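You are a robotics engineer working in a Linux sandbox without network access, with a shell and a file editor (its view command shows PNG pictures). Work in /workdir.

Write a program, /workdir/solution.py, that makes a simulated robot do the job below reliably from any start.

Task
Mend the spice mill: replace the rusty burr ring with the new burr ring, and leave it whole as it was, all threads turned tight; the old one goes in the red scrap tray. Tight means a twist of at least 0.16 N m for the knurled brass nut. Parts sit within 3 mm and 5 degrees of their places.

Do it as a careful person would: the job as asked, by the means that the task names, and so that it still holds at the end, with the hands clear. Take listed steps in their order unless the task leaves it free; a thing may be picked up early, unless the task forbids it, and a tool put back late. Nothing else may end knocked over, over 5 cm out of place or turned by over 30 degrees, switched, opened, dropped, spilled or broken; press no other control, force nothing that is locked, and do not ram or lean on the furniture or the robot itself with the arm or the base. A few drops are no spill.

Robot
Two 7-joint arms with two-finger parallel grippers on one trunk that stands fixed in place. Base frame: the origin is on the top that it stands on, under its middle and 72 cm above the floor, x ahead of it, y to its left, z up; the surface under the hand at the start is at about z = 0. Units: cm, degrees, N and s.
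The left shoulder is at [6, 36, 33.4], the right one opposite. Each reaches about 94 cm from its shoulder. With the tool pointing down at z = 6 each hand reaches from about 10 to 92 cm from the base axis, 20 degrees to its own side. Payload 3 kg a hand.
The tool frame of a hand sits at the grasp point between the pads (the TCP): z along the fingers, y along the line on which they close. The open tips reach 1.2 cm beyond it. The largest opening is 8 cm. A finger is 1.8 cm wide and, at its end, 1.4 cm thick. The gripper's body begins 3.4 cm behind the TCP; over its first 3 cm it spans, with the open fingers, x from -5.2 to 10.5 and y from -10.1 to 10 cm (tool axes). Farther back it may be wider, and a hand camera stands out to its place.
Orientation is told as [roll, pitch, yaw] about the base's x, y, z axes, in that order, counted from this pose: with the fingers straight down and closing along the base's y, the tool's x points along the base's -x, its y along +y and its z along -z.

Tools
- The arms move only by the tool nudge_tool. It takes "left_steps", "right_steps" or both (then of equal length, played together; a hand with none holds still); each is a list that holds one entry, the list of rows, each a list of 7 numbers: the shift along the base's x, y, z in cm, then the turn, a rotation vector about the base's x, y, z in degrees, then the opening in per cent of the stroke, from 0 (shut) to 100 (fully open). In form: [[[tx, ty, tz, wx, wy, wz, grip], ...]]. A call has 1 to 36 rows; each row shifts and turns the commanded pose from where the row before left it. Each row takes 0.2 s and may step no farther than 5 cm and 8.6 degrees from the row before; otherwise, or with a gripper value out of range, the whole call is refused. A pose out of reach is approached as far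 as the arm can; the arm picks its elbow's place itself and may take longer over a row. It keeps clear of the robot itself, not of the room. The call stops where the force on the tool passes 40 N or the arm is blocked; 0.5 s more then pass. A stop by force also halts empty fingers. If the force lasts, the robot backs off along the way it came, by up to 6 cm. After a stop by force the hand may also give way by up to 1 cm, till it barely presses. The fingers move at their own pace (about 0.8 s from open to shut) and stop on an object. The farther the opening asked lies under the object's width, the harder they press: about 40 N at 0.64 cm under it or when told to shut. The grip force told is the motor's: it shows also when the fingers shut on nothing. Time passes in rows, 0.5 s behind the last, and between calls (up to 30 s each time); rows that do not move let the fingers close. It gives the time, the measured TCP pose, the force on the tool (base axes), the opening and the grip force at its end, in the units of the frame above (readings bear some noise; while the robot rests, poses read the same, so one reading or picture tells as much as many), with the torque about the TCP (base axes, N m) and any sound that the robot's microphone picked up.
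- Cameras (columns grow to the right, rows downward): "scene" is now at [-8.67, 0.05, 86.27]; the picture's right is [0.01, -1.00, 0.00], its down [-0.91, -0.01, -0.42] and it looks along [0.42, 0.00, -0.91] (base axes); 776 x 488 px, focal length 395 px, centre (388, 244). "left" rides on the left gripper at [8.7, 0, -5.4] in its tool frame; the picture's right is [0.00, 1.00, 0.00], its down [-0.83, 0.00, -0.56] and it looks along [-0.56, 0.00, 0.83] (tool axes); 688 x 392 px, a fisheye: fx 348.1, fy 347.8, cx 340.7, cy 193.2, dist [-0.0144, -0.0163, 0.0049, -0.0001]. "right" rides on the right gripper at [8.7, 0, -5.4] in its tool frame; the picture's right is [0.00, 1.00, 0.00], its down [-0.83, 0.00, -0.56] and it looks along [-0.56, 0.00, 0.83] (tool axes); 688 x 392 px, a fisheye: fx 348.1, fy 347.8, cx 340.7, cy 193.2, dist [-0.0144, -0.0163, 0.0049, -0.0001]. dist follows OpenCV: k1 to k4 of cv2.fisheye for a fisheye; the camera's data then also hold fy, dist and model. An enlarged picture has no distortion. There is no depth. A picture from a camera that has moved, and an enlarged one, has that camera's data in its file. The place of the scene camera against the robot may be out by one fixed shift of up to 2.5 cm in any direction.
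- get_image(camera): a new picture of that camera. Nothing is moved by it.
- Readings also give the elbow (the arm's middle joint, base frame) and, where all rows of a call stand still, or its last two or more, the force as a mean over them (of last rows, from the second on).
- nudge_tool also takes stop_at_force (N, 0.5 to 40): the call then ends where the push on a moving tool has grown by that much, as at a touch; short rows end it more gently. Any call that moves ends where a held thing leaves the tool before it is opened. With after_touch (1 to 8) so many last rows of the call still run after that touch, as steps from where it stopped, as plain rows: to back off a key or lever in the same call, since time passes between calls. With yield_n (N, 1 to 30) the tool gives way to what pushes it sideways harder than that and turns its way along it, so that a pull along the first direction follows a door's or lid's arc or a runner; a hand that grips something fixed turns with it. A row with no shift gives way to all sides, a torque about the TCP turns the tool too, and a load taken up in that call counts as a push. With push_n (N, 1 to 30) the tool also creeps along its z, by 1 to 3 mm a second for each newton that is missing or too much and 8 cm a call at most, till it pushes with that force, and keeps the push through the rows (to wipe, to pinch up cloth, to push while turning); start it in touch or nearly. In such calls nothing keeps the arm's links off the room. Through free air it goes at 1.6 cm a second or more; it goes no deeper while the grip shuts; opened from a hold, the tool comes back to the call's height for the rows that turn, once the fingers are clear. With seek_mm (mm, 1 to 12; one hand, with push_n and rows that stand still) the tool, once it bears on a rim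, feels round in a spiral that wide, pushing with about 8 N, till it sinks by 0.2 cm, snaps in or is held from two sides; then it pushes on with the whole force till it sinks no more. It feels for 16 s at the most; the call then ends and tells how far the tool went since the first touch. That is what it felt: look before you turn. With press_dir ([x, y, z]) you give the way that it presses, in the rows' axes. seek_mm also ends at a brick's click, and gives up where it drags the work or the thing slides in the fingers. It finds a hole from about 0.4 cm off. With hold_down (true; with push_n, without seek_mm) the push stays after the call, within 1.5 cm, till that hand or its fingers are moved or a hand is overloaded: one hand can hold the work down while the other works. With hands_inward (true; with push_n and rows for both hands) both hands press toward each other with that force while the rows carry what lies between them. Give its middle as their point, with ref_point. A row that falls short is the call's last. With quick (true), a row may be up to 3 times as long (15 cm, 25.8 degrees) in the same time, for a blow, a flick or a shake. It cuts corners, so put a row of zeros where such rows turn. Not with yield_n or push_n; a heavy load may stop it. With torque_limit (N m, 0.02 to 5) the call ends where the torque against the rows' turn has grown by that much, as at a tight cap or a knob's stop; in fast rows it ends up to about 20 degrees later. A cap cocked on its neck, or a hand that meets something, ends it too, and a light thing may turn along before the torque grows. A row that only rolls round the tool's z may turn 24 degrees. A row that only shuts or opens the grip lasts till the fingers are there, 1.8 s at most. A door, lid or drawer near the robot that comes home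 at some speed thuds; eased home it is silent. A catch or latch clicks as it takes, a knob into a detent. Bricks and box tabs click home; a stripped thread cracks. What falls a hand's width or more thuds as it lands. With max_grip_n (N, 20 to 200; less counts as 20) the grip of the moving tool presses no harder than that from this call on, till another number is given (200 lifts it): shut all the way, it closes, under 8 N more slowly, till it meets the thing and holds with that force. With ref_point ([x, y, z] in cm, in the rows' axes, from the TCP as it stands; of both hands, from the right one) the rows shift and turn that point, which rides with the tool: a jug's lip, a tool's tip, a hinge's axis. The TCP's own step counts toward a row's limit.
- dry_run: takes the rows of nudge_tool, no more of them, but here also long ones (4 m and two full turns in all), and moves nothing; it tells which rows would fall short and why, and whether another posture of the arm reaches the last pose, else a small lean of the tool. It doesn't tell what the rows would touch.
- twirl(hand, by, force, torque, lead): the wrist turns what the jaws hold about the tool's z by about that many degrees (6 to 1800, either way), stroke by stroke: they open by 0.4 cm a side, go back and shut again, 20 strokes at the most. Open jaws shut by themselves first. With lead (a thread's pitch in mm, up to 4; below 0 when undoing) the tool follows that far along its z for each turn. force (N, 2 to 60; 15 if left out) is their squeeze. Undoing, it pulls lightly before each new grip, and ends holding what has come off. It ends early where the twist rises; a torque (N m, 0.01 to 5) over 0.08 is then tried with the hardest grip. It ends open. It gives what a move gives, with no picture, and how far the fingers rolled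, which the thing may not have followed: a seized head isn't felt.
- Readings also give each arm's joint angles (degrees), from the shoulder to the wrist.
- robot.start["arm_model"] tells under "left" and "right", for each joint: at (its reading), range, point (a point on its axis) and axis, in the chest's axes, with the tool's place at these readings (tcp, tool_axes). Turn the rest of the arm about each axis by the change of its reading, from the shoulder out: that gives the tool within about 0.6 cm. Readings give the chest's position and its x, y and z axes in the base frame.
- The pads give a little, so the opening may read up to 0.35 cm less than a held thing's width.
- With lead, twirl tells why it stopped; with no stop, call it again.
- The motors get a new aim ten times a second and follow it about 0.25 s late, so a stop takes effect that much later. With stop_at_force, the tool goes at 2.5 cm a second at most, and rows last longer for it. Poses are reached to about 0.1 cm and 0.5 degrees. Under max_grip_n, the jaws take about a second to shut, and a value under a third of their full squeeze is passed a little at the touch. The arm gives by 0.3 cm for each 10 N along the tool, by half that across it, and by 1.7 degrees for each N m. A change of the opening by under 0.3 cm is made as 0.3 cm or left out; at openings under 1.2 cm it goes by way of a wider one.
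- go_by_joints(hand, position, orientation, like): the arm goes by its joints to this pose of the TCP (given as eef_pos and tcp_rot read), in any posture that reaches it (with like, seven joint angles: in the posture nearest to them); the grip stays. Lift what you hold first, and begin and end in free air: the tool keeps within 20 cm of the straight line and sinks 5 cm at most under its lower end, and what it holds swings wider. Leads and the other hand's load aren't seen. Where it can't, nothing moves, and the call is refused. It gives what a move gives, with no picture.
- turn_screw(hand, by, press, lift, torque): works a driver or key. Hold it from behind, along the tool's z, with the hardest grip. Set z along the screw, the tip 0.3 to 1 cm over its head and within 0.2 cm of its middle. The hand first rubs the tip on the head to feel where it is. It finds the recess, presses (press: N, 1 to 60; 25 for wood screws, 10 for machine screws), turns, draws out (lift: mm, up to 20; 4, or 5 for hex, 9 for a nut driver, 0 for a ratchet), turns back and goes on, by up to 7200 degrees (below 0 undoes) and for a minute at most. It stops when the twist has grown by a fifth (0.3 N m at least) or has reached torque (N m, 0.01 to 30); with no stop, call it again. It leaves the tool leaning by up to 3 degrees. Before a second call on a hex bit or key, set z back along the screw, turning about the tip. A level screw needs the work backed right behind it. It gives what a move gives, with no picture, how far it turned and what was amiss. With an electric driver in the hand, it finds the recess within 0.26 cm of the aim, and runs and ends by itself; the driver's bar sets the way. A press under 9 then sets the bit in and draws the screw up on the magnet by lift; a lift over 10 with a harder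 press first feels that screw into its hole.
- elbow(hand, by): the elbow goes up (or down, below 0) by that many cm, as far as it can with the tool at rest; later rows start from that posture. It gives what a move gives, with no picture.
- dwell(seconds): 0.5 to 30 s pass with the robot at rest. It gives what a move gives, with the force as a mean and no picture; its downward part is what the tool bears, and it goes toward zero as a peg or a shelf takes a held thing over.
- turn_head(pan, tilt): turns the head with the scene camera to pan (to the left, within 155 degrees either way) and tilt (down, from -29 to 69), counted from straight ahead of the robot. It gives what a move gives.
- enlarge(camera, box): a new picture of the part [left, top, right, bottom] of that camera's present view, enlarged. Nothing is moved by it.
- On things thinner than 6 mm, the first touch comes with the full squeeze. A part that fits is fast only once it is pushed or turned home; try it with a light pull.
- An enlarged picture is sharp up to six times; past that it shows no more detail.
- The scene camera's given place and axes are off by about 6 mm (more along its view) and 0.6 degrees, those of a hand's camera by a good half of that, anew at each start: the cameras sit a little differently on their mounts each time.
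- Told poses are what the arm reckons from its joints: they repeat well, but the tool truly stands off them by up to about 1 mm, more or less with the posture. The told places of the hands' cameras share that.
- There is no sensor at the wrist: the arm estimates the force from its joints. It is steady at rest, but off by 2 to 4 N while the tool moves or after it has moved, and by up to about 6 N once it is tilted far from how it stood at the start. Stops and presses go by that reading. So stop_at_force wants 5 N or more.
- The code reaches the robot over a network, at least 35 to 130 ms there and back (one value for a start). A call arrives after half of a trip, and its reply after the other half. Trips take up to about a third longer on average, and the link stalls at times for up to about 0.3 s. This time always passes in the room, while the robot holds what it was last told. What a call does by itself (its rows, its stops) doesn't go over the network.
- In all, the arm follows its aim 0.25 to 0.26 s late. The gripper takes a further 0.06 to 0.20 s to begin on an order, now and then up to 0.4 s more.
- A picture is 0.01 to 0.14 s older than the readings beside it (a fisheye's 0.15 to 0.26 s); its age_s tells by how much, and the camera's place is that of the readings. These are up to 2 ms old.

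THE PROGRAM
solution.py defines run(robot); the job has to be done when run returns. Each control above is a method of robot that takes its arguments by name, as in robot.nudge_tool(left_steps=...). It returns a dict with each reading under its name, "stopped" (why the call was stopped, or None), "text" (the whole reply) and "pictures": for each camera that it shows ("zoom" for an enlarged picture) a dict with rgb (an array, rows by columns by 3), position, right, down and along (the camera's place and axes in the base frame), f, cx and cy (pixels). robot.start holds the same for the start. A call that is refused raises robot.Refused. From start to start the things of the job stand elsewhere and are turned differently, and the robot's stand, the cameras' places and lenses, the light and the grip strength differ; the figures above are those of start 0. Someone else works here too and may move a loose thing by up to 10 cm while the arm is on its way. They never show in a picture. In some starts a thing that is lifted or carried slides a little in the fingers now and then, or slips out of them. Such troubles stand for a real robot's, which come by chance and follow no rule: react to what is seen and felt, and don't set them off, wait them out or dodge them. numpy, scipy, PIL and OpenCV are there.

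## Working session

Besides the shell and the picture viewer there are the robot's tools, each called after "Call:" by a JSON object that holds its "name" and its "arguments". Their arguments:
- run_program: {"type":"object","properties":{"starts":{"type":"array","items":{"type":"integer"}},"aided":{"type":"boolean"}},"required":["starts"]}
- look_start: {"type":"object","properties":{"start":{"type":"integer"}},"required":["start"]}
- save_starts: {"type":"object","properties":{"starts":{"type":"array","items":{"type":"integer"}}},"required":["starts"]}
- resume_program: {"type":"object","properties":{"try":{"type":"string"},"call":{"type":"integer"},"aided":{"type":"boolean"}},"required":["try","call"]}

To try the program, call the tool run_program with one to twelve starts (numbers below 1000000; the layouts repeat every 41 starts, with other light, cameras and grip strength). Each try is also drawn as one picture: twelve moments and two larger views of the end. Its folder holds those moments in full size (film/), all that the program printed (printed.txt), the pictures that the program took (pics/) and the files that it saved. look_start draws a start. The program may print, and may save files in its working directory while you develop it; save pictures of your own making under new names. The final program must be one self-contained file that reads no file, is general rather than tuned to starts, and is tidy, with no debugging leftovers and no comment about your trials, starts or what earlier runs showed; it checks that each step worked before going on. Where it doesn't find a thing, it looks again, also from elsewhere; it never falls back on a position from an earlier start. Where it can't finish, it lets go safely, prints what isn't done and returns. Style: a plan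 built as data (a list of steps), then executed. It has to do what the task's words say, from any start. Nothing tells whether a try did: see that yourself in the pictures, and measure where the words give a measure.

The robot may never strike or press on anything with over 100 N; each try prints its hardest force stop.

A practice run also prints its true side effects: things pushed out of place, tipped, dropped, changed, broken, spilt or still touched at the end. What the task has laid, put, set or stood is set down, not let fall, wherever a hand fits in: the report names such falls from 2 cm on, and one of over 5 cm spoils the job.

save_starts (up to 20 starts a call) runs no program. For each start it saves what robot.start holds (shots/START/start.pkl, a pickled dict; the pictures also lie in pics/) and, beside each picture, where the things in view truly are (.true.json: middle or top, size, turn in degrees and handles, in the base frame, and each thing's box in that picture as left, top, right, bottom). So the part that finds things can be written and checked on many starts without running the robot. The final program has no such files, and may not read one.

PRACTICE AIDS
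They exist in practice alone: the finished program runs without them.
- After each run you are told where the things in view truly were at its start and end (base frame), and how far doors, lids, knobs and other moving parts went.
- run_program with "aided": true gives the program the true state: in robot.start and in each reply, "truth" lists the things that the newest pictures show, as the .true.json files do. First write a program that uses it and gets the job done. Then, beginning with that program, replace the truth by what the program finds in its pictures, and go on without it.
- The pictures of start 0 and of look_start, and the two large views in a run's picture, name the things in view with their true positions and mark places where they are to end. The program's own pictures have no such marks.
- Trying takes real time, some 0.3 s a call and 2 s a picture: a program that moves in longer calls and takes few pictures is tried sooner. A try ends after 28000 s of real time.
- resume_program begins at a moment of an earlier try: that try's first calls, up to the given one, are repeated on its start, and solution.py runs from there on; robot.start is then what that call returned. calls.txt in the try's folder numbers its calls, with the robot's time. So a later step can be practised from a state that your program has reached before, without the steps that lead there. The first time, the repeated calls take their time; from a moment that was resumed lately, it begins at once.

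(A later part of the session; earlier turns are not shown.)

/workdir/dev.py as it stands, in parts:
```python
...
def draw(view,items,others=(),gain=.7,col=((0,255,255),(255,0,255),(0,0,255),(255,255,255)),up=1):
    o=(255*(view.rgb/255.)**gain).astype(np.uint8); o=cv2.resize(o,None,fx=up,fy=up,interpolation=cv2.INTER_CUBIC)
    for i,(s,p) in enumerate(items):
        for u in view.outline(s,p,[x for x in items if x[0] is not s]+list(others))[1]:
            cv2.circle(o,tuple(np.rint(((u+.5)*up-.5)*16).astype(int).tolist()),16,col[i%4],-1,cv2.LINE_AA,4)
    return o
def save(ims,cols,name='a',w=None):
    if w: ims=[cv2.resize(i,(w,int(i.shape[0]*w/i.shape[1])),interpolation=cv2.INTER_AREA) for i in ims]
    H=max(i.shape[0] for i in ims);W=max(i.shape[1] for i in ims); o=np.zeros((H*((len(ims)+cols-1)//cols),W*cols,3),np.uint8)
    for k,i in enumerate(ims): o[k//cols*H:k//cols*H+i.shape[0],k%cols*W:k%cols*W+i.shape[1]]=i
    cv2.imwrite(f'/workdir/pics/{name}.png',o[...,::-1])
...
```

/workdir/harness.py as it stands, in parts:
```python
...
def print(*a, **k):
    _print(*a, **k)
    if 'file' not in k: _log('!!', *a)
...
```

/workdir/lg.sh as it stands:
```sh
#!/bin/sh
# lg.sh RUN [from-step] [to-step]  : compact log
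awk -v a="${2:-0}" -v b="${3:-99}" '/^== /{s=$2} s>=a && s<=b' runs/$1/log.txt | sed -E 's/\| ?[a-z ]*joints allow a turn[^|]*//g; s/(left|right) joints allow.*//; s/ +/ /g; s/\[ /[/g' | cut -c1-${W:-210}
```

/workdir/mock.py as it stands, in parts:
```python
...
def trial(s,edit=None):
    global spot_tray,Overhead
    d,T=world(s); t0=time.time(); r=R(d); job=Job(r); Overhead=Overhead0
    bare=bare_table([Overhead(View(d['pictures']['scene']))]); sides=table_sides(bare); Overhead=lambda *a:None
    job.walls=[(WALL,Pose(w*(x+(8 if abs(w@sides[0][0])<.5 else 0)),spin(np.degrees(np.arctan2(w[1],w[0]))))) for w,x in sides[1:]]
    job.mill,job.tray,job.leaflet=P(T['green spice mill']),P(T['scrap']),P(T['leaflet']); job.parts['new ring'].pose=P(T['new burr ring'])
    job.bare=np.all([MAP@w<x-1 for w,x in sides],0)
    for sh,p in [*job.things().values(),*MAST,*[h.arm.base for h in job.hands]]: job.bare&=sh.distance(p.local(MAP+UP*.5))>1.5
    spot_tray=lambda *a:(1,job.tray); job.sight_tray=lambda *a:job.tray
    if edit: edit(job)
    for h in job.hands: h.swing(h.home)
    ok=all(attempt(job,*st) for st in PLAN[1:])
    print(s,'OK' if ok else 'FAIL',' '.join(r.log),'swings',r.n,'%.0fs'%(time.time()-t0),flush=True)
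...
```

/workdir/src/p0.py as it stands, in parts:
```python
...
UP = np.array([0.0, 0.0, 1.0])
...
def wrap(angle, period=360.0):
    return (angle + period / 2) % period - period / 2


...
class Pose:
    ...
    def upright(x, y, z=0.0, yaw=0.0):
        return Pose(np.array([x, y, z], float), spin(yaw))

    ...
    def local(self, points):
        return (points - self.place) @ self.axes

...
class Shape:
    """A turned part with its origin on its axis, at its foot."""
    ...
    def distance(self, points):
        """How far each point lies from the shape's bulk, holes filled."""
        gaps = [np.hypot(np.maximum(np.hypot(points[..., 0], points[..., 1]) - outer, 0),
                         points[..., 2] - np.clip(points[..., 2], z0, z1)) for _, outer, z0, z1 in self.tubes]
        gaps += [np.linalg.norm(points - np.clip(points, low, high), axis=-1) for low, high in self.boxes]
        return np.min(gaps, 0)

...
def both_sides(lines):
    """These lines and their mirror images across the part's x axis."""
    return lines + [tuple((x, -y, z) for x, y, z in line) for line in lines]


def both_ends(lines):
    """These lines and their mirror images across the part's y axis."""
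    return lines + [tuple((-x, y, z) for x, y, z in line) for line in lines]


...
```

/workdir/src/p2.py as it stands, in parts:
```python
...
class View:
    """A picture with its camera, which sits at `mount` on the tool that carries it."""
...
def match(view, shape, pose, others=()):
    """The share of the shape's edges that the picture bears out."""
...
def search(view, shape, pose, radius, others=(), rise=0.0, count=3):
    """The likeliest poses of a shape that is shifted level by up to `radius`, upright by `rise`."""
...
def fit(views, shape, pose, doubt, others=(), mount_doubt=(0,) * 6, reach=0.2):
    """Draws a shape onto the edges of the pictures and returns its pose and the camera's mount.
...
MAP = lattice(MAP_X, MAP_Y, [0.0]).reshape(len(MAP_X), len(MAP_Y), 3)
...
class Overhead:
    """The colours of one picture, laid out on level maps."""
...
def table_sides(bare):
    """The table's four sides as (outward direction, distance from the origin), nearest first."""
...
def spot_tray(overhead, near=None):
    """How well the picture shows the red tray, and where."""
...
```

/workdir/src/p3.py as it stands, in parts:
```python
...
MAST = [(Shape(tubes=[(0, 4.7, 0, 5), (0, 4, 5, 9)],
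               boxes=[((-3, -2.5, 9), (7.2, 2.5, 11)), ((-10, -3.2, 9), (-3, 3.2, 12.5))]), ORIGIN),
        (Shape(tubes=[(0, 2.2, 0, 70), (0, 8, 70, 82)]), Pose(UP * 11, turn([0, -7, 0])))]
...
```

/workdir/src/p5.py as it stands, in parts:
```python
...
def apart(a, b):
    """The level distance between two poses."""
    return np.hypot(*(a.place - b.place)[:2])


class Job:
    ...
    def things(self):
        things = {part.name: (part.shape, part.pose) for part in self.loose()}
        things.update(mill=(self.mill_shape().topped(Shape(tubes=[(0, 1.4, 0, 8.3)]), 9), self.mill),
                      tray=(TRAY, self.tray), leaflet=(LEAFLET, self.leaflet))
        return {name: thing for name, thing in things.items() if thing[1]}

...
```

Call:
{"name": "run_program", "arguments": {"starts": [82,83,84,85,86,87,88,89,90,91,92,93], "aided": true}}

```text
start 82: the program ran to its end; ended at 23 s after 20 calls; force stops 0; side effects: none; picture: runs/020_start82/film.png
truly, at the start (base frame, cm): green spice mill middle [24.0, 16.0, 8.6], turned -154.0 degrees; new burr ring middle [28.0, -19.2, 1.1], turned -64.0 degrees; brass hopper middle [24.0, 16.0, 11.7], turned -154.0 degrees; steel crank middle [20.7, 14.4, 16.7], turned -154.0 degrees; knurled brass nut middle [24.0, 16.0, 17.1], turned -154.0 degrees; rusty burr ring middle [24.0, 16.0, 10.1], turned -154.0 degrees; scrap top [38.1, -31.4, 0.4], turned -90.0 degrees; leaflet middle [61.2, 9.8, 13.3], turned -105.0 degrees
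truly, at the end (base frame, cm): green spice mill middle [24.0, 16.0, 8.6], turned -154.0 degrees; new burr ring middle [28.0, -19.2, 1.1], turned -64.0 degrees; brass hopper middle [24.0, 16.0, 11.7], turned -154.0 degrees; steel crank middle [20.7, 14.4, 16.7], turned -154.0 degrees; knurled brass nut middle [24.0, 16.0, 17.1], turned -154.0 degrees; rusty burr ring middle [24.0, 16.0, 10.1], turned -154.0 degrees; scrap top [38.1, -31.4, 0.4], turned -90.0 degrees

start 83: the program ran to its end; ended at 26 s after 22 calls; force stops 0; side effects: none; picture: runs/020_start83/film.png
truly, at the start (base frame, cm): green spice mill middle [22.5, 14.3, 8.6], turned -151.0 degrees; new burr ring middle [7.3, 6.9, 1.1], turned 94.0 degrees; brass hopper middle [22.5, 14.3, 11.7], turned -151.0 degrees; steel crank middle [19.2, 12.5, 16.7], turned -151.0 degrees; knurled brass nut middle [22.5, 14.3, 17.1], turned -151.0 degrees; rusty burr ring middle [22.5, 14.3, 10.1], turned -151.0 degrees; scrap top [14.7, -12.7, 0.4], turned 177.0 degrees; leaflet middle [56.0, 22.9, 13.3], turned -89.0 degrees
truly, at the end (base frame, cm): green spice mill middle [22.5, 14.3, 8.6], turned -151.0 degrees; new burr ring middle [7.3, 6.9, 1.1], turned 94.0 degrees; brass hopper middle [22.5, 14.3, 11.7], turned -151.0 degrees; steel crank middle [19.2, 12.5, 16.7], turned -151.0 degrees; knurled brass nut middle [22.5, 14.3, 17.1], turned -151.0 degrees; rusty burr ring middle [22.5, 14.3, 10.1], turned -151.0 degrees; scrap top [14.7, -12.7, 0.4], turned 177.0 degrees

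start 84: the program ran to its end; ended at 24 s after 20 calls; force stops 0; side effects: none; picture: runs/020_start84/film.png
truly, at the start (base frame, cm): green spice mill middle [18.3, -14.6, 8.6], turned -42.0 degrees; new burr ring middle [32.2, -26.1, 1.1], turned 154.0 degrees; brass hopper middle [18.3, -14.6, 11.7], turned -42.0 degrees; steel crank middle [21.1, -17.1, 16.7], turned -42.0 degrees; knurled brass nut middle [18.3, -14.6, 17.1], turned -42.0 degrees; rusty burr ring middle [18.3, -14.6, 10.1], turned -42.0 degrees; scrap top [42.9, -38.9, 0.4], turned -91.0 degrees; leaflet middle [49.5, -0.9, 13.3], turned -47.0 degrees; red scrap tray middle [42.9, -38.9, 1.3], turned -91.0 degrees
truly, at the end (base frame, cm): green spice mill middle [18.3, -14.6, 8.6], turned -42.0 degrees; new burr ring middle [32.2, -26.1, 1.1], turned 154.0 degrees; brass hopper middle [18.3, -14.6, 11.7], turned -42.0 degrees; steel crank middle [21.1, -17.1, 16.7], turned -42.0 degrees; knurled brass nut middle [18.3, -14.6, 17.1], turned -42.0 degrees; rusty burr ring middle [18.3, -14.6, 10.1], turned -42.0 degrees; scrap top [42.9, -38.9, 0.4], turned -91.0 degrees

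start 85: the program ran to its end; ended at 23 s after 19 calls; force stops 0; side effects: none; picture: runs/020_start85/film.png
truly, at the start (base frame, cm): green spice mill middle [38.4, -19.3, 8.6], turned -99.0 degrees; new burr ring middle [30.1, -8.3, 1.1], turned 53.0 degrees; brass hopper middle [38.4, -19.3, 11.7], turned -99.0 degrees; steel crank middle [37.8, -22.9, 16.7], turned -99.0 degrees; knurled brass nut middle [38.4, -19.3, 17.1], turned -99.0 degrees; rusty burr ring middle [38.4, -19.3, 10.1], turned -99.0 degrees; scrap top [57.1, -42.9, 0.4], turned -48.0 degrees; leaflet middle [49.7, 6.0, 13.3], turned -29.0 degrees; red scrap tray middle [57.1, -42.9, 1.3], turned -48.0 degrees
truly, at the end (base frame, cm): green spice mill middle [38.4, -19.3, 8.6], turned -99.0 degrees; new burr ring middle [30.1, -8.3, 1.1], turned 53.0 degrees; brass hopper middle [38.4, -19.3, 11.7], turned -99.0 degrees; steel crank middle [37.8, -22.9, 16.7], turned -99.0 degrees; knurled brass nut middle [38.4, -19.3, 17.1], turned -99.0 degrees; rusty burr ring middle [38.4, -19.3, 10.1], turned -99.0 degrees; scrap top [57.1, -42.9, 0.4], turned -48.0 degrees

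start 86: the program ran to its end; ended at 23 s after 20 calls; force stops 0; side effects: none; picture: runs/020_start86/film.png
truly, at the start (base frame, cm): green spice mill middle [29.0, -22.2, 8.6], turned -24.0 degrees; new burr ring middle [50.1, -32.5, 1.1], turned -77.0 degrees; brass hopper middle [29.0, -22.2, 11.7], turned -24.0 degrees; steel crank middle [32.5, -23.7, 16.7], turned -24.0 degrees; knurled brass nut middle [29.0, -22.2, 17.1], turned -24.0 degrees; rusty burr ring middle [29.0, -22.2, 10.1], turned -24.0 degrees; scrap top [48.5, -48.8, 0.4], turned -50.0 degrees; leaflet middle [56.2, -1.8, 13.3], turned -52.0 degrees; red scrap tray middle [48.5, -48.8, 1.3], turned -50.0 degrees
truly, at the end (base frame, cm): green spice mill middle [29.0, -22.2, 8.6], turned -24.0 degrees; new burr ring middle [50.1, -32.5, 1.1], turned -77.0 degrees; brass hopper middle [29.0, -22.2, 11.7], turned -24.0 degrees; steel crank middle [32.5, -23.7, 16.7], turned -24.0 degrees; knurled brass nut middle [29.0, -22.2, 17.1], turned -24.0 degrees; rusty burr ring middle [29.0, -22.2, 10.1], turned -24.0 degrees; scrap top [48.5, -48.8, 0.4], turned -50.0 degrees

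start 87: the program ran to its end; ended at 25 s after 21 calls; force stops 0; side effects: none; picture: runs/020_start87/film.png
truly, at the start (base frame, cm): green spice mill middle [22.3, 17.9, 8.6], turned -120.0 degrees; new burr ring middle [1.1, 9.4, 1.1], turned 26.0 degrees; brass hopper middle [22.3, 17.9, 11.7], turned -120.0 degrees; steel crank middle [20.4, 14.7, 16.7], turned -120.0 degrees; knurled brass nut middle [22.3, 17.9, 17.1], turned -120.0 degrees; rusty burr ring middle [22.3, 17.9, 10.1], turned -120.0 degrees; scrap top [21.0, -12.1, 0.4], turned 101.0 degrees; leaflet middle [56.7, 20.9, 13.3], turned -78.0 degrees
truly, at the end (base frame, cm): green spice mill middle [22.3, 17.9, 8.6], turned -120.0 degrees; new burr ring middle [1.1, 9.4, 1.1], turned 26.0 degrees; brass hopper middle [22.3, 17.9, 11.7], turned -120.0 degrees; steel crank middle [20.4, 14.7, 16.7], turned -120.0 degrees; knurled brass nut middle [22.3, 17.9, 17.1], turned -120.0 degrees; scrap top [21.0, -12.1, 0.4], turned 101.0 degrees

start 88: the program ran to its end; ended at 24 s after 20 calls; force stops 0; side effects: none; picture: runs/020_start88/film.png
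truly, at the start (base frame, cm): green spice mill middle [26.6, -8.2, 8.6], turned 42.0 degrees; new burr ring middle [34.6, -31.7, 1.1], turned -10.0 degrees; brass hopper middle [26.6, -8.2, 11.7], turned 42.0 degrees; steel crank middle [29.4, -5.8, 16.7], turned 42.0 degrees; knurled brass nut middle [26.6, -8.2, 17.1], turned 42.0 degrees; rusty burr ring middle [26.6, -8.2, 10.1], turned 42.0 degrees; scrap top [52.9, -31.7, 0.4], turned 37.0 degrees; leaflet middle [53.0, 0.4, 13.3], turned -53.0 degrees; red scrap tray middle [52.9, -31.7, 1.3], turned 37.0 degrees
truly, at the end (base frame, cm): green spice mill middle [26.6, -8.2, 8.6], turned 42.0 degrees; new burr ring middle [34.6, -31.7, 1.1], turned -10.0 degrees; brass hopper middle [26.6, -8.2, 11.7], turned 42.0 degrees; steel crank middle [29.4, -5.8, 16.7], turned 42.0 degrees; knurled brass nut middle [26.6, -8.2, 17.1], turned 42.0 degrees; rusty burr ring middle [26.6, -8.2, 10.1], turned 42.0 degrees; scrap top [52.9, -31.7, 0.4], turned 37.0 degrees

start 89: the program ran to its end; ended at 23 s after 19 calls; force stops 0; side effects: none; picture: runs/020_start89/film.png
truly, at the start (base frame, cm): green spice mill middle [31.1, -8.9, 8.6], turned -106.0 degrees; new burr ring middle [16.9, -20.4, 1.1], turned 38.0 degrees; brass hopper middle [31.1, -8.9, 11.7], turned -106.0 degrees; steel crank middle [30.1, -12.4, 16.7], turned -106.0 degrees; knurled brass nut middle [31.1, -8.9, 17.1], turned -106.0 degrees; rusty burr ring middle [31.1, -8.9, 10.1], turned -106.0 degrees; scrap top [44.9, -40.1, 0.4], turned -79.0 degrees; leaflet middle [54.6, 0.1, 13.3], turned -35.0 degrees; red scrap tray middle [44.9, -40.1, 1.3], turned -79.0 degrees
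truly, at the end (base frame, cm): green spice mill middle [31.1, -8.9, 8.6], turned -106.0 degrees; new burr ring middle [16.9, -20.4, 1.1], turned 38.0 degrees; brass hopper middle [31.1, -8.9, 11.7], turned -106.0 degrees; steel crank middle [30.1, -12.4, 16.7], turned -106.0 degrees; knurled brass nut middle [31.1, -8.9, 17.1], turned -106.0 degrees; rusty burr ring middle [31.1, -8.9, 10.1], turned -106.0 degrees; scrap top [44.9, -40.1, 0.4], turned -79.0 degrees

start 90: the program ran to its end; ended at 22 s after 19 calls; force stops 0; side effects: none; picture: runs/020_start90/film.png
truly, at the start (base frame, cm): green spice mill middle [28.4, -14.3, 8.6], turned -102.0 degrees; new burr ring middle [17.6, -28.4, 1.1], turned 127.0 degrees; brass hopper middle [28.4, -14.3, 11.7], turned -102.0 degrees; steel crank middle [27.7, -17.9, 16.7], turned -102.0 degrees; knurled brass nut middle [28.4, -14.3, 17.1], turned -102.0 degrees; rusty burr ring middle [28.4, -14.3, 10.1], turned -102.0 degrees; scrap top [34.4, -42.9, 0.4], turned 69.0 degrees; leaflet middle [57.7, -22.8, 13.3], turned -86.0 degrees; red scrap tray middle [34.4, -42.9, 1.3], turned 69.0 degrees
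truly, at the end (base frame, cm): green spice mill middle [28.4, -14.3, 8.6], turned -102.0 degrees; new burr ring middle [17.6, -28.4, 1.1], turned 127.0 degrees; brass hopper middle [28.4, -14.3, 11.7], turned -102.0 degrees; steel crank middle [27.7, -17.9, 16.7], turned -102.0 degrees; knurled brass nut middle [28.4, -14.3, 17.1], turned -102.0 degrees; rusty burr ring middle [28.4, -14.3, 10.1], turned -102.0 degrees; scrap top [34.4, -42.9, 0.4], turned 69.0 degrees

start 91: the program ran to its end; ended at 22 s after 19 calls; force stops 0; side effects: none; picture: runs/020_start91/film.png
truly, at the start (base frame, cm): green spice mill middle [35.4, 32.3, 8.6], turned -59.0 degrees; new burr ring middle [22.1, 19.2, 1.1], turned -22.0 degrees; brass hopper middle [35.4, 32.3, 11.7], turned -59.0 degrees; steel crank middle [37.3, 29.1, 16.7], turned -59.0 degrees; knurled brass nut middle [35.4, 32.3, 17.1], turned -59.0 degrees; rusty burr ring middle [35.4, 32.3, 10.1], turned -59.0 degrees; scrap top [17.8, -7.1, 0.4], turned 72.0 degrees; leaflet middle [57.3, 21.3, 13.3], turned -96.0 degrees
truly, at the end (base frame, cm): green spice mill middle [35.4, 32.3, 8.6], turned -59.0 degrees; new burr ring middle [22.1, 19.2, 1.1], turned -22.0 degrees; brass hopper middle [35.4, 32.3, 11.7], turned -59.0 degrees; steel crank middle [37.3, 29.1, 16.7], turned -59.0 degrees; knurled brass nut middle [35.4, 32.3, 17.1], turned -59.0 degrees; rusty burr ring middle [35.4, 32.3, 10.1], turned -59.0 degrees; scrap top [17.8, -7.1, 0.4], turned 72.0 degrees

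start 92: the program ran to its end; ended at 25 s after 22 calls; force stops 0; side effects: none; picture: runs/020_start92/film.png
truly, at the start (base frame, cm): green spice mill middle [28.8, -14.5, 8.6], turned -71.0 degrees; new burr ring middle [29.1, -37.1, 1.1], turned -121.0 degrees; brass hopper middle [28.8, -14.5, 11.7], turned -71.0 degrees; steel crank middle [30.0, -18.0, 16.7], turned -71.0 degrees; knurled brass nut middle [28.8, -14.5, 17.1], turned -71.0 degrees; rusty burr ring middle [28.8, -14.5, 10.1], turned -71.0 degrees; scrap top [27.2, -53.0, 0.4], turned -87.0 degrees; leaflet middle [57.3, -23.2, 13.3], turned -85.0 degrees; red scrap tray middle [27.2, -53.0, 1.3], turned -87.0 degrees
truly, at the end (base frame, cm): green spice mill middle [28.8, -14.5, 8.6], turned -71.0 degrees; new burr ring middle [29.1, -37.1, 1.1], turned -121.0 degrees; brass hopper middle [28.8, -14.5, 11.7], turned -71.0 degrees; steel crank middle [30.0, -18.0, 16.7], turned -71.0 degrees; knurled brass nut middle [28.8, -14.5, 17.1], turned -71.0 degrees; rusty burr ring middle [28.8, -14.5, 10.1], turned -71.0 degrees; scrap top [27.2, -53.0, 0.4], turned -87.0 degrees

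start 93: the program ran to its end; ended at 24 s after 20 calls; force stops 0; side effects: none; picture: runs/020_start93/film.png
truly, at the start (base frame, cm): green spice mill middle [20.0, 5.2, 8.6], turned -68.0 degrees; new burr ring middle [20.8, 17.7, 1.1], turned -165.0 degrees; brass hopper middle [20.0, 5.2, 11.7], turned -68.0 degrees; steel crank middle [21.4, 1.8, 16.7], turned -68.0 degrees; knurled brass nut middle [20.0, 5.2, 17.1], turned -68.0 degrees; rusty burr ring middle [20.0, 5.2, 10.1], turned -68.0 degrees; scrap top [12.4, -16.5, 0.4], turned 138.0 degrees; leaflet middle [51.6, 23.7, 13.3], turned -76.0 degrees
truly, at the end (base frame, cm): green spice mill middle [20.0, 5.2, 8.6], turned -68.0 degrees; new burr ring middle [20.8, 17.7, 1.1], turned -165.0 degrees; brass hopper middle [20.0, 5.2, 11.7], turned -68.0 degrees; steel crank middle [21.4, 1.8, 16.7], turned -68.0 degrees; knurled brass nut middle [20.0, 5.2, 17.1], turned -68.0 degrees; rusty burr ring middle [20.0, 5.2, 10.1], turned -68.0 degrees; scrap top [12.4, -16.5, 0.4], turned 138.0 degrees
```

```bash
cd /workdir; cat dev.py; sed -n 1,25p t17.py; cat runs/020_start*/printed.txt | sort | uniq -c
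```

```text
import json,pickle,glob,sys,time
for _f in sorted(glob.glob('/workdir/src/p*.py')): exec(compile(open(_f).read(),_f,'exec'))
def shot(f):
    c={k:np.array(v) if isinstance(v,list) else v for k,v in json.load(open(f[:-4]+'.json')).items()}
    c['rgb']=cv2.imread(f)[...,::-1]; return c
def draw(view,items,others=(),gain=.7,col=((0,255,255),(255,0,255),(0,0,255),(255,255,255)),up=1):
    o=(255*(view.rgb/255.)**gain).astype(np.uint8); o=cv2.resize(o,None,fx=up,fy=up,interpolation=cv2.INTER_CUBIC)
    for i,(s,p) in enumerate(items):
        for u in view.outline(s,p,[x for x in items if x[0] is not s]+list(others))[1]:
            cv2.circle(o,tuple(np.rint(((u+.5)*up-.5)*16).astype(int).tolist()),16,col[i%4],-1,cv2.LINE_AA,4)
    return o
def save(ims,cols,name='a',w=None):
    if w: ims=[cv2.resize(i,(w,int(i.shape[0]*w/i.shape[1])),interpolation=cv2.INTER_AREA) for i in ims]
    H=max(i.shape[0] for i in ims);W=max(i.shape[1] for i in ims); o=np.zeros((H*((len(ims)+cols-1)//cols),W*cols,3),np.uint8)
    for k,i in enumerate(ims): o[k//cols*H:k//cols*H+i.shape[0],k%cols*W:k%cols*W+i.shape[1]]=i
    cv2.imwrite(f'/workdir/pics/{name}.png',o[...,::-1])
np.set_printoptions(precision=3,suppress=True,linewidth=160)

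def RPY(r): return Rotation.from_euler('xyz',r,degrees=True).as_matrix()@TOOL_DOWN
NOM=Pose(np.array([8.7,0,-5.4]),np.column_stack([[0,1,0],[-.8257,0,-.5642],[-.5642,0,.8257]]))
def dm(m,n=NOM): d=n.inverse()@m; return np.r_[d.place,Rotation.from_matrix(d.axes).as_rotvec(degrees=True)]
def toolof(r,h): return Pose(np.array(r[h+'_eef_pos']),RPY(r[h+'_tcp_rot']))
M0=NOM@Pose(np.array([.118,.15,-.168]),turn([.013,-.226,-.243]))
def old(name):
    c=shot(glob.glob('/workdir/runs/%s_start0/pics/%s*.png'%tuple(name.split('/')))[0]); return View(c,View(c).mount@NOM.inverse(),M0)
def planeview(v,P,o,e1,e2,half,n=520,st=.5,gain=.6):
    a=np.linspace(-half,half,n); g=lattice(-a,a); o,e1,e2=map(np.array,(o,e1,e2)); px=v.project(P.apply(o+g[:,1:]*e1+g[:,:1]*e2)).reshape(n,n,2).astype(np.float32)
    im=(255*(cv2.remap(v.rgb,px,None,cv2.INTER_CUBIC)/255.)**gain).astype(np.uint8); c1,c2=o@e1,o@e2
    for x in np.arange(np.ceil((c1-half)/st)*st,c1+half,st):
        for y in np.arange(np.ceil((c2-half)/st)*st,c2+half,st):
            u=(int((x-c1+half)/2/half*n),int((half-y+c2)/2/half*n)); cv2.circle(im,u,1,(255,0,255),-1); cv2.putText(im,'%.1f'%y,(0,u[1]),0,.4,(0,0,255))
        cv2.putText(im,'%.1f'%x,(u[0]-10,12),0,.4,(0,0,255))
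    return im
exec(open('dev.py').read())
def world(s):
    d=pickle.load(open(f'shots/{s}/start.pkl','rb')); T={}
    for c in ['scene','left','right']:
        for t in json.load(open(f'shots/{s}/pics/000_{c}.true.json'))['things']: T.setdefault(t['name'],t)
    return d,T
def P(t,z=0): return Pose.upright(*t.get('centre',t.get('top'))[:2],z,t['yaw'])
if __name__=='__main__':
  for s in map(int,sys.argv[1:]):
    d,T=world(s); t0=time.time()
    if 'new burr ring' not in T or 'scrap' not in T: print(s,'missing'); continue
    sides=table_sides(bare_table([Overhead(View(d['pictures']['scene']))]))
    walls=[(WALL,Pose(w*(x+(8 if abs(w@sides[0][0])<.5 else 0)),spin(np.degrees(np.arctan2(w[1],w[0]))))) for w,x in sides[1:]]
    A={h:Arm(d,h) for h in('left','right')}; rest={h:np.array([A[h].bearing(np.array(d[h+'_eef_pos'])),-20,0,75,0,147,0.]) for h in A}
    M,N,Y=P(T['green spice mill']),P(T['new burr ring']),P(T['scrap']); th={'mill':(MILL,M),'ring':(RING,N),'tray':(TRAY,Y)}
    line=f'{s:2d}'
    for h,o in(('left','right'),('right','left')):
        room=walls+MAST+[(LEAFLET,P(T['leaflet']))]+A[o].obstacle(rest[o]); H=HAND.cloud()
        def L(n,pose,z,yaws,tilt): return A[h].landings([pose@Pose(UP*z,tool_axes(y,tilt)) for y in yaws],room+[v for k,v in th.items() if k!=n],[TABLE,th[n]],H)[0]
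        dl=[90+a+b for a in(0,180) for b in(-37.5,-22.5,-7.5,7.5,22.5,37.5)]; al=range(0,360,30)
        seat=L('mill',M,11.5,dl,45); seat2=np.minimum(seat,np.roll(seat,6))
        line+=' | %s %.1f %.1f %.1f new %.1f  '%(h[0],L('mill',M,14.3,al,0).min(),L('mill',M,16,[-25,-12,0,12,25],0).min(),seat.min(),(L('ring',N,2.5,dl,45)+seat2).min())+'/'.join('%.1f'%L('ring',N,2.4,range(0,360,15),t).min() for t in(-28,-14,0,22,45))+' tray %.1f'%L('tray',Y,2.9,al,45).min()
    print(line,'%.1fs'%(time.time()-t0))
```

```bash
cd /workdir && cat >> dev.py <<'EOF'

class _U(pickle.Unpickler):
    def persistent_load(s,n): return None if n=='#robot' else globals().get(n) or type(n,(),{})
def snap(f): return _U(open(f,'rb')).load()
def views(run):
    out=[]; pics=sorted(glob.glob(f'/workdir/runs/{run}/pics/*.png'))
    with open(f'/workdir/runs/{run}/views.pkl','rb') as h:
        while True:
            try: out.append(pickle.load(h))
            except EOFError: return out
def toview(run,v):
    f=[p for p in glob.glob(f'/workdir/runs/{run}/pics/%03d_*.png'%v['call'])]; f=[p for p in f if 'zoom' in p] or [p for p in f if v['cam'] in p]
    return View(dict(v['shot'],rgb=cv2.imread(f[0])[...,::-1]),Pose(*v['tool']),Pose(*v['mount']))
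def P(t,z=0): return Pose.upright(*t.get('centre',t.get('top'))[:2],z,t['yaw'])
EOF
cat > t23.py <<'EOF'
exec(open('dev.py').read())
ims=[]
for r in sys.argv[1:]:
    r=r.split('/')[-1]
    try: job=snap(f'runs/{r}/step1.pkl')[0]
    except Exception as e: print(r,'none',e); continue
    T=views(r)[-1]['truth']; s=int(r.split('start')[1]); line='%s L%d'%(r,s%41)
    for n,p,per in(('green spice mill',job.mill,360),('new burr ring',job.parts['new ring'].pose,180),('scrap',job.tray,180),('leaflet',job.leaflet,180)):
        if n in T and p: line+=' %s %.1f %.0f'%(n[:5],apart(P(T[n]),p),wrap(p.yaw-T[n]['yaw'],per))
        else: line+=' %s ?'%n[:5]
    sd=table_sides(job.bare); 
    print(line,'sides',' '.join('%.0f@%.0f'%(x,np.degrees(np.arctan2(w[1],w[0]))) for w,x in sd))
    im=np.dstack([job.bare*90]*3).astype(np.uint8)
    for sh,p in [*job.things().values(),*MAST,*[h.arm.base for h in job.hands]]: im[...,0][sh.distance(p.local(MAP+UP*.5))<.3]=255
    for sh,p in job.walls: im[...,2][sh.distance(p.local(MAP+UP*.5))<.3]=160
    im=np.ascontiguousarray(im[::-1,::-1]); cv2.putText(im,str(s%41),(5,25),0,.9,(255,255,0),2); ims.append(im)
save(ims,4,w=330)
EOF
python t23.py runs/020_*
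```

```text
020_start82 L0 green 0.3 2 new b 0.3 1 scrap 1.8 0 leafl 0.4 -0 sides 9@-180 65@-90 75@90 77@0
020_start83 L1 green 0.4 -1 new b 0.5 0 scrap 2.2 -2 leafl 2.3 -1 sides 11@180 60@-90 75@0 80@90
020_start84 L2 green 0.2 0 new b 0.2 1 scrap 1.9 -4 leafl 0.6 -1 sides 28@-135 39@135 59@45 99@-45
020_start85 L3 green 0.6 63 new b 0.6 0 scrap 3.0 3 leafl 1.3 -1 sides 28@-135 39@135 61@45 100@-45
020_start86 L4 green 0.7 2 new b 1.0 -0 scrap 0.5 0 leafl 1.3 1 sides 27@-135 36@135 61@45 106@-45
020_start87 L5 green 0.1 -2 new b 0.2 0 scrap 2.2 -1 leafl 2.1 0 sides 12@180 60@-90 73@0 80@90
020_start88 L6 green 0.5 -1 new b 0.6 -0 scrap 0.9 -2 leafl 0.5 -1 sides 28@-135 34@135 59@45 105@-45
020_start89 L7 green 0.5 -2 new b 0.6 0 scrap 3.1 -1 leafl 3.9 2 sides 28@-135 35@135 62@45 106@-45
020_start90 L8 green 0.3 0 new b 0.3 -1 scrap 1.0 1 leafl 0.9 -1 sides 7@-180 45@90 78@-0 95@-90
020_start91 L9 green 0.5 1 new b 0.7 0 scrap 2.1 -2 leafl 0.8 -3 sides 8@180 56@-90 79@0 88@90
020_start92 L10 green 0.3 -1 new b 0.2 0 scrap 0.2 -3 leafl 1.1 1 sides 8@180 57@90 78@0 86@-90
020_start93 L11 green 0.5 0 new b 0.5 -0 scrap 1.9 2 leafl 0.8 1 sides 18@180 56@-90 70@0 86@90
```

View /workdir/pics/a.png

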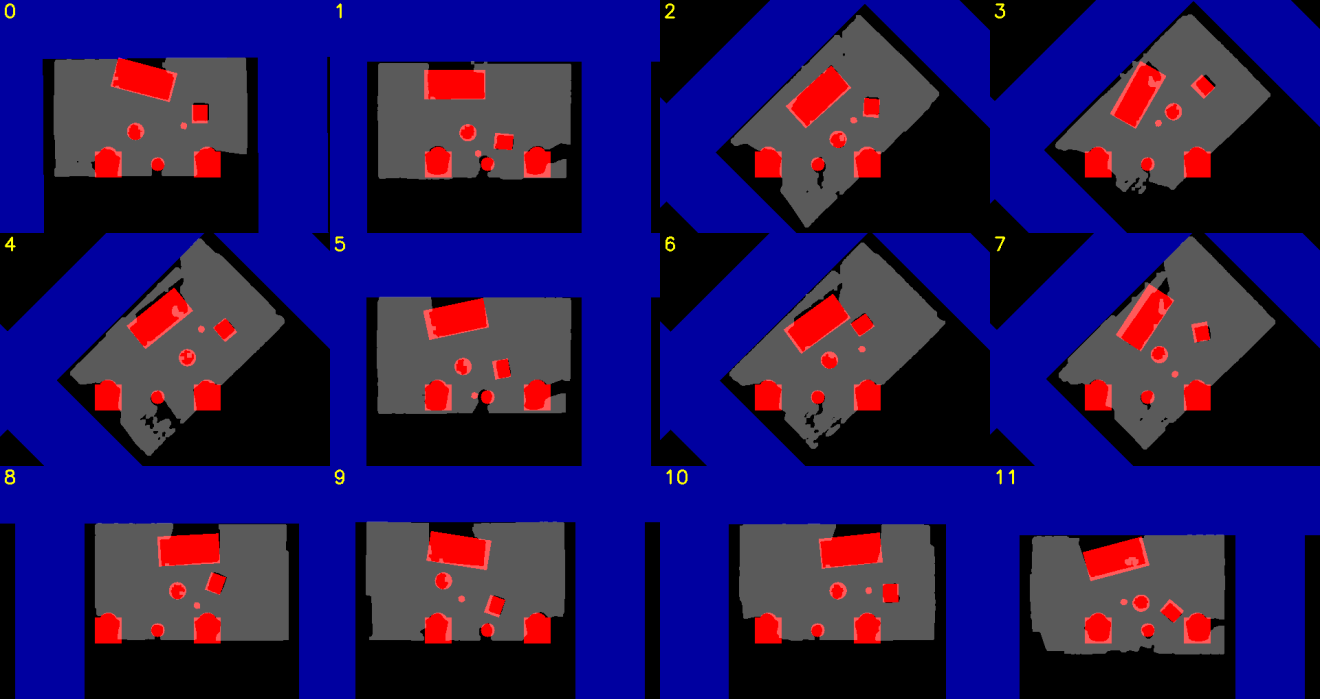

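```bash
cd /workdir && ./lg.sh 019_start19 1 1 | grep -v 'enlarge\|get_image\|back_off' | cut -c1-170; sed -n '283,300p' runs/019_start19/log.txt | sed -E 's/(left|right) joints allow.*//; s/ +/ /g' | cut -c1-200; grep -h 'go_by' runs/019_*/log.txt | grep -o ' d[0-9]*' | sort | uniq -c | sort -k2.2n | tr '\n' ' '
```

```text
== 1 measure the mill calls 20
 truth green spi [36.7, -33.2, 8.6] -62.0; new burr [23.8, -40.1, 1.1] -178.0; brass hop [36.7, -33.2, 11.7] -62.0; steel cra [38.4, -36.5, 16.7] -62.0; knurled b [36.7, 
> measure_mill
> approach left mill
 #21 t29 cpu2.0 go_by l [39.76, -9.67, 54.57] [5.9, 9.7, -21.7] F [2.6, -0.1, 1.2] gap 7.99 q [52 14 2 66 0 111 32] d1 
 #22 t31 go_by l [37.21, -34.23, 25.13] [0.0, 0.0, -2.7] F [2.1, 0.2, 1.1] gap 7.99 q [64 48 4 59 -3 74 65] d3 
 locate (37.23 -34.25 0.14|-62.5^0.0) r3 -> (36.94 -33.24 0.11|-61.7^0.0) q 0.59
> approach left mill
 #25 t34 nudge l [37.21, -34.22, 25.12] [0.0, 0.0, -2.6] F [1.8, 0.3, 0.5] gap 7.99 
 #26 t35 go_by l [36.94, -33.21, 25.1] [0.0, 0.0, -1.8] F [1.4, 0.1, 0.3] gap 7.99 q [65 44 1 64 -1 71 64] d1 
 #27 t36 nudge l [36.94, -33.22, 25.08] [0.0, 0.0, -1.8] F [1.4, 0.2, 0.2] gap 7.99 
 #28 t37 go_by l [36.97, -33.21, 25.08] [0.0, 0.0, 9.0] F [2.8, -0.9, 0.2] gap 7.99 q [66 44 -1 64 0 71 75] d2 
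 #31 t41 go_by l [36.95, -33.19, 25.09] [-0.1, 0.1, -71.1] F [3.1, -0.4, 0.6] gap 7.99 q [64 44 4 64 -3 72 -4] d3 
 #34 t45 go_by l [36.98, -33.19, 25.15] [-0.1, 0.0, -151.2] F [2.4, 0.2, 0.7] gap 7.99 q [66 44 0 64 0 72 -86] d1 
 #37 t49 go_by l [36.93, -33.17, 25.07] [-0.2, 0.1, 128.7] F [1.9, 0.5, 0.5] gap 7.99 q [63 44 5 65 -4 71 -164] d4 
 fit (36.94 -33.24 0.11|-61.7^0.0) -> (36.90 -33.23 0.11|-62.6^0.0)
 fit (36.90 -33.23 0.11|-62.6^0.0) -> (36.90 -33.23 0.11|-62.5^0.0)
 match 0.72
 match 0.23
 match 0.27
 match 0.27
!! measure the mill: the mill does not look as it should
> measure_mill
> approach left mill
 #40 t53 cpu2.0 go_by l [36.93, -33.21, 25.05] [-0.2, 0.0, 117.6] F [2.6, 0.1, 0.7] gap 7.99 q [64 44 3 64 -2 71 -175] d1 
 locate (36.90 -33.23 0.11|-62.5^0.0) r3 -> (36.72 -33.05 0.07|-62.2^0.0) q 0.66
> approach left mill
 #43 t56 nudge l [36.93, -33.21, 25.06] [-0.3, 0.0, 117.7] F [2.5, 0.1, 0.7] gap 7.99 
 #44 t57 go_by l [36.73, -33.01, 25.04] [-0.3, 0.1, 117.7] F [2.5, -0.1, -0.4] gap 7.99 q [64 44 3 66 -2 71 -175] d1 
 #45 t58 nudge l [36.74, -33.01, 25.06] [-0.2, 0.1, 117.7] F [2.5, -0.1, -0.4] gap 7.99 
 #46 t59 go_by l [36.71, -33.03, 25.05] [0.1, 0.1, 127.9] F [1.2, -0.7, -0.9] gap 7.99 q [65 44 2 66 -1 71 -166] d1 
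 #49 t63 go_by l [36.72, -33.0, 25.03] [0.0, -0.1, -152.2] F [0.7, 0.2, 0.9] gap 7.99 q [65 44 1 66 -1 71 -86] d2 
 #52 t67 go_by l [36.74, -32.99, 25.04] [0.0, -0.1, -72.1] F [0.3, -0.5, -0.9] gap 7.99 q [64 44 3 66 -2 71 -5] d0 
 #55 t72 go_by l [36.73, -33.0, 25.09] [-0.1, 0.0, 7.9] F [1.7, 0.6, 0.3] gap 7.99 q [65 44 2 66 -1 71 74] d2 
 fit (36.72 -33.05 0.07|-62.2^0.0) -> (36.74 -33.16 0.07|-61.9^0.0)
 fit (36.74 -33.16 0.07|-61.9^0.0) -> (36.76 -33.19 0.07|-62.2^0.0)
 match 0.70
 match 0.69
 match 0.73
 match 0.71
> fetch new ring 
> pick left new ring 
 #175 t488 cpu2.6 nudge l [23.85, 19.83, 72.18] [0.1, 22.2, -41.9] F [2.9, -1.5, 1.6] gap 5.99 
> approach left new ring
 #176 t491 cpu1.1 go_by r [39.27, -59.2, 42.93] [1.4, 33.3, -36.5] F [-0.3, -1.5, -2.7] gap 5.99 q [-43 -5 7 108 2 110 1] d8 
 #177 t493 go_by r [29.32, -41.96, 72.27] [-0.2, 21.9, -14.6] F [0.1, -0.4, -2.3] gap 5.99 q [-14 -20 0 75 0 147 0] d0 
 #178 t495 go_by l [40.44, -16.7, 44.45] [7.1, 7.8, -75.8] F [2.6, -0.2, -0.6] gap 5.99 q [ 41 18 23 78 -16 91 -12] d1 
 REFUSED go_by_joints was refused: it found no way there; nothing moved
!! put the new ring in the mill: go_by_joints was refused: it found no way there; nothing moved
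> back_off
> fetch new ring 
> fetch new ring 
> pick right new ring 
 #180 t499 cpu2.4 nudge r [29.35, -41.98, 72.25] [-0.1, 22.0, -14.6] F [0.1, -0.2, -2.3] gap 5.99 
> approach right new ring
 #181 t502 go_by l [23.78, 19.9, 72.21] [0.0, 21.5, -42.2] F [2.0, -1.2, -0.5] gap 5.99 q [ 40 -20 1 75 0 147 -1] d2 
 #182 t504 go_by r [40.92, -40.69, 42.52] [10.8, 33.4, -21.6] F [-0.8, -0.8, -0.7] gap 5.99 q [-51 -19 30 121 19 110 0] d3 
 #183 t506 go_by r [24.27, -41.21, 12.5] [-0.1, 45.1, -66.2] F [0.3, -0.7, -1.6] gap 5.99 q [-90 -18 60 167 38 72 1] d5 
      1  d10       1  d11       1  d13       1  d46       1  d9       2  d6       2  d8       3  d7       7  d5      14  d4      25  d3      45  d2      46  d0      64  d1 
```

```bash
cd /workdir && ls runs/019_start0/pics | sed -n '1,8p' | tr '\n' ' '; cat > t24.py <<'EOF'
exec(open('dev.py').read())
import re
def rect(h,z): return both_ends([((h[0],-h[1],z),(h[0],h[1],z))])+both_sides([((-h[0],h[1],z),(h[0],h[1],z))])
ims=[]
for r in sorted(glob.glob('runs/019_*')):
    r=r[5:]; V=views(r); pics=sorted(glob.glob(f'runs/{r}/pics/*.png')); print(len(V),len(pics))
    L=open(f'runs/{r}/log.txt').read().split('\n')
    for i,l in enumerate(L):
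        if 'spot_tray' in l and i>30:
            c=int(re.search(r'#(\d+)',L[i-1]).group(1)); k=[j for j,v in enumerate(V) if v['call']==c][0]; v=V[k]
            print(r,c,k,l,[p[-16:] for p in pics if 'zoom' not in p and v['cam'] in p][-3:])
EOF
python t24.py
```

```text
000_left.json 000_left.png 000_right.json 000_right.png 000_scene.json 000_scene.png 006_left.json 006_left.png 58 61
019_start0 120 27       spot_tray 0.52 (37.50 -32.00 0.00|-90.0^0.0) ['cs/012_right.png', 'cs/016_right.png', 'cs/138_right.png']
71 74
019_start19 168 36       spot_tray 0.35 (23.50 -61.50 0.00|-75.0^0.0) ['cs/012_right.png', 'cs/016_right.png', 'cs/193_right.png']
60 63
019_start4 145 31       spot_tray 0.66 (49.00 -48.50 0.00|-45.0^0.0) ['cs/012_right.png', 'cs/016_right.png', 'cs/165_right.png']
59 62
019_start5 119 27       spot_tray 0.45 (19.50 -12.00 0.00|10.0^0.0) ['cs/222_right.png', 'cs/236_right.png', 'cs/243_right.png']
```

```bash
cd /workdir && cat >> dev.py <<'EOF'
def toview(run,k,V=None):
    v=(V or views(run))[k]; pics=[p for p in sorted(glob.glob(f'/workdir/runs/{run}/pics/*.png')) if '/000_' not in p]
    w=View(dict(v['shot'],rgb=cv2.imread(pics[k])[...,::-1]),Pose(*v['tool']),Pose(*v['mount'])); w.info=v; return w
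EOF
cat > t24.py <<'EOF'
exec(open('dev.py').read())
def rect(h,z): return both_ends([((h[0],-h[1],z),(h[0],h[1],z))])+both_sides([((-h[0],h[1],z),(h[0],h[1],z))])
S=Shape(lines=rect((5.5,6.5),2.5)+rect((5.2,6.2),2.5)); ims=[]
for r,k in (('019_start0',27),('019_start19',36),('019_start4',31),('019_start5',27)):
    v=toview(r,k); T=P(v.info['truth']['scrap']); print(v.info['truth']['scrap'])
    sc,p=spot_tray(Overhead(v),T.place); q,_=fit([v],S,p,(1,1,0,0,0,5),reach=1.0); print(T.place,T.yaw,p.place,p.yaw,q.place,q.yaw,match(v,S,q),match(v,S,T))
    ims.append(draw(v,[(S,T)]))
save(ims,2)
EOF
python t24.py
```

```text
{'name': 'scrap', 'top': [38.1, -31.4, 0.4], 'size': [10.4, 12.4], 'yaw': -90.0}
[ 38.1 -31.4   0. ] -89.99999999999999 [ 37.5 -32.    0. ] -89.99999999999999 [ 37.985 -31.736   0.   ] -90.42581154390798 0.4856350476001749 0.39195170171711463
{'name': 'scrap', 'top': [24.3, -61.2, 0.4], 'size': [10.4, 12.4], 'yaw': -68.0}
[ 24.3 -61.2   0. ] -68.00000000000001 [ 23.5 -61.5   0. ] -75.0 [ 24.122 -61.43    0.   ] -72.83223434918965 0.35706335051709986 0.4946797870171516
{'name': 'scrap', 'top': [48.5, -48.8, 0.4], 'size': [10.4, 12.4], 'yaw': -50.0}
[ 48.5 -48.8   0. ] -50.00000000000001 [ 49.  -48.5   0. ] -45.00000000000001 [ 48.814 -48.62    0.   ] -50.48425728190923 0.6420941806401022 0.5039991051377644
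{'name': 'scrap', 'top': [21.0, -12.1, 0.4], 'size': [10.4, 12.4], 'yaw': 101.0}
[ 21.  -12.1   0. ] 101.0 [ 19.5 -12.    0. ] 9.999999999999998 [ 19.885 -11.604   0.   ] 14.258142729793763 0.3142179420099415 0.20274644958215451
```

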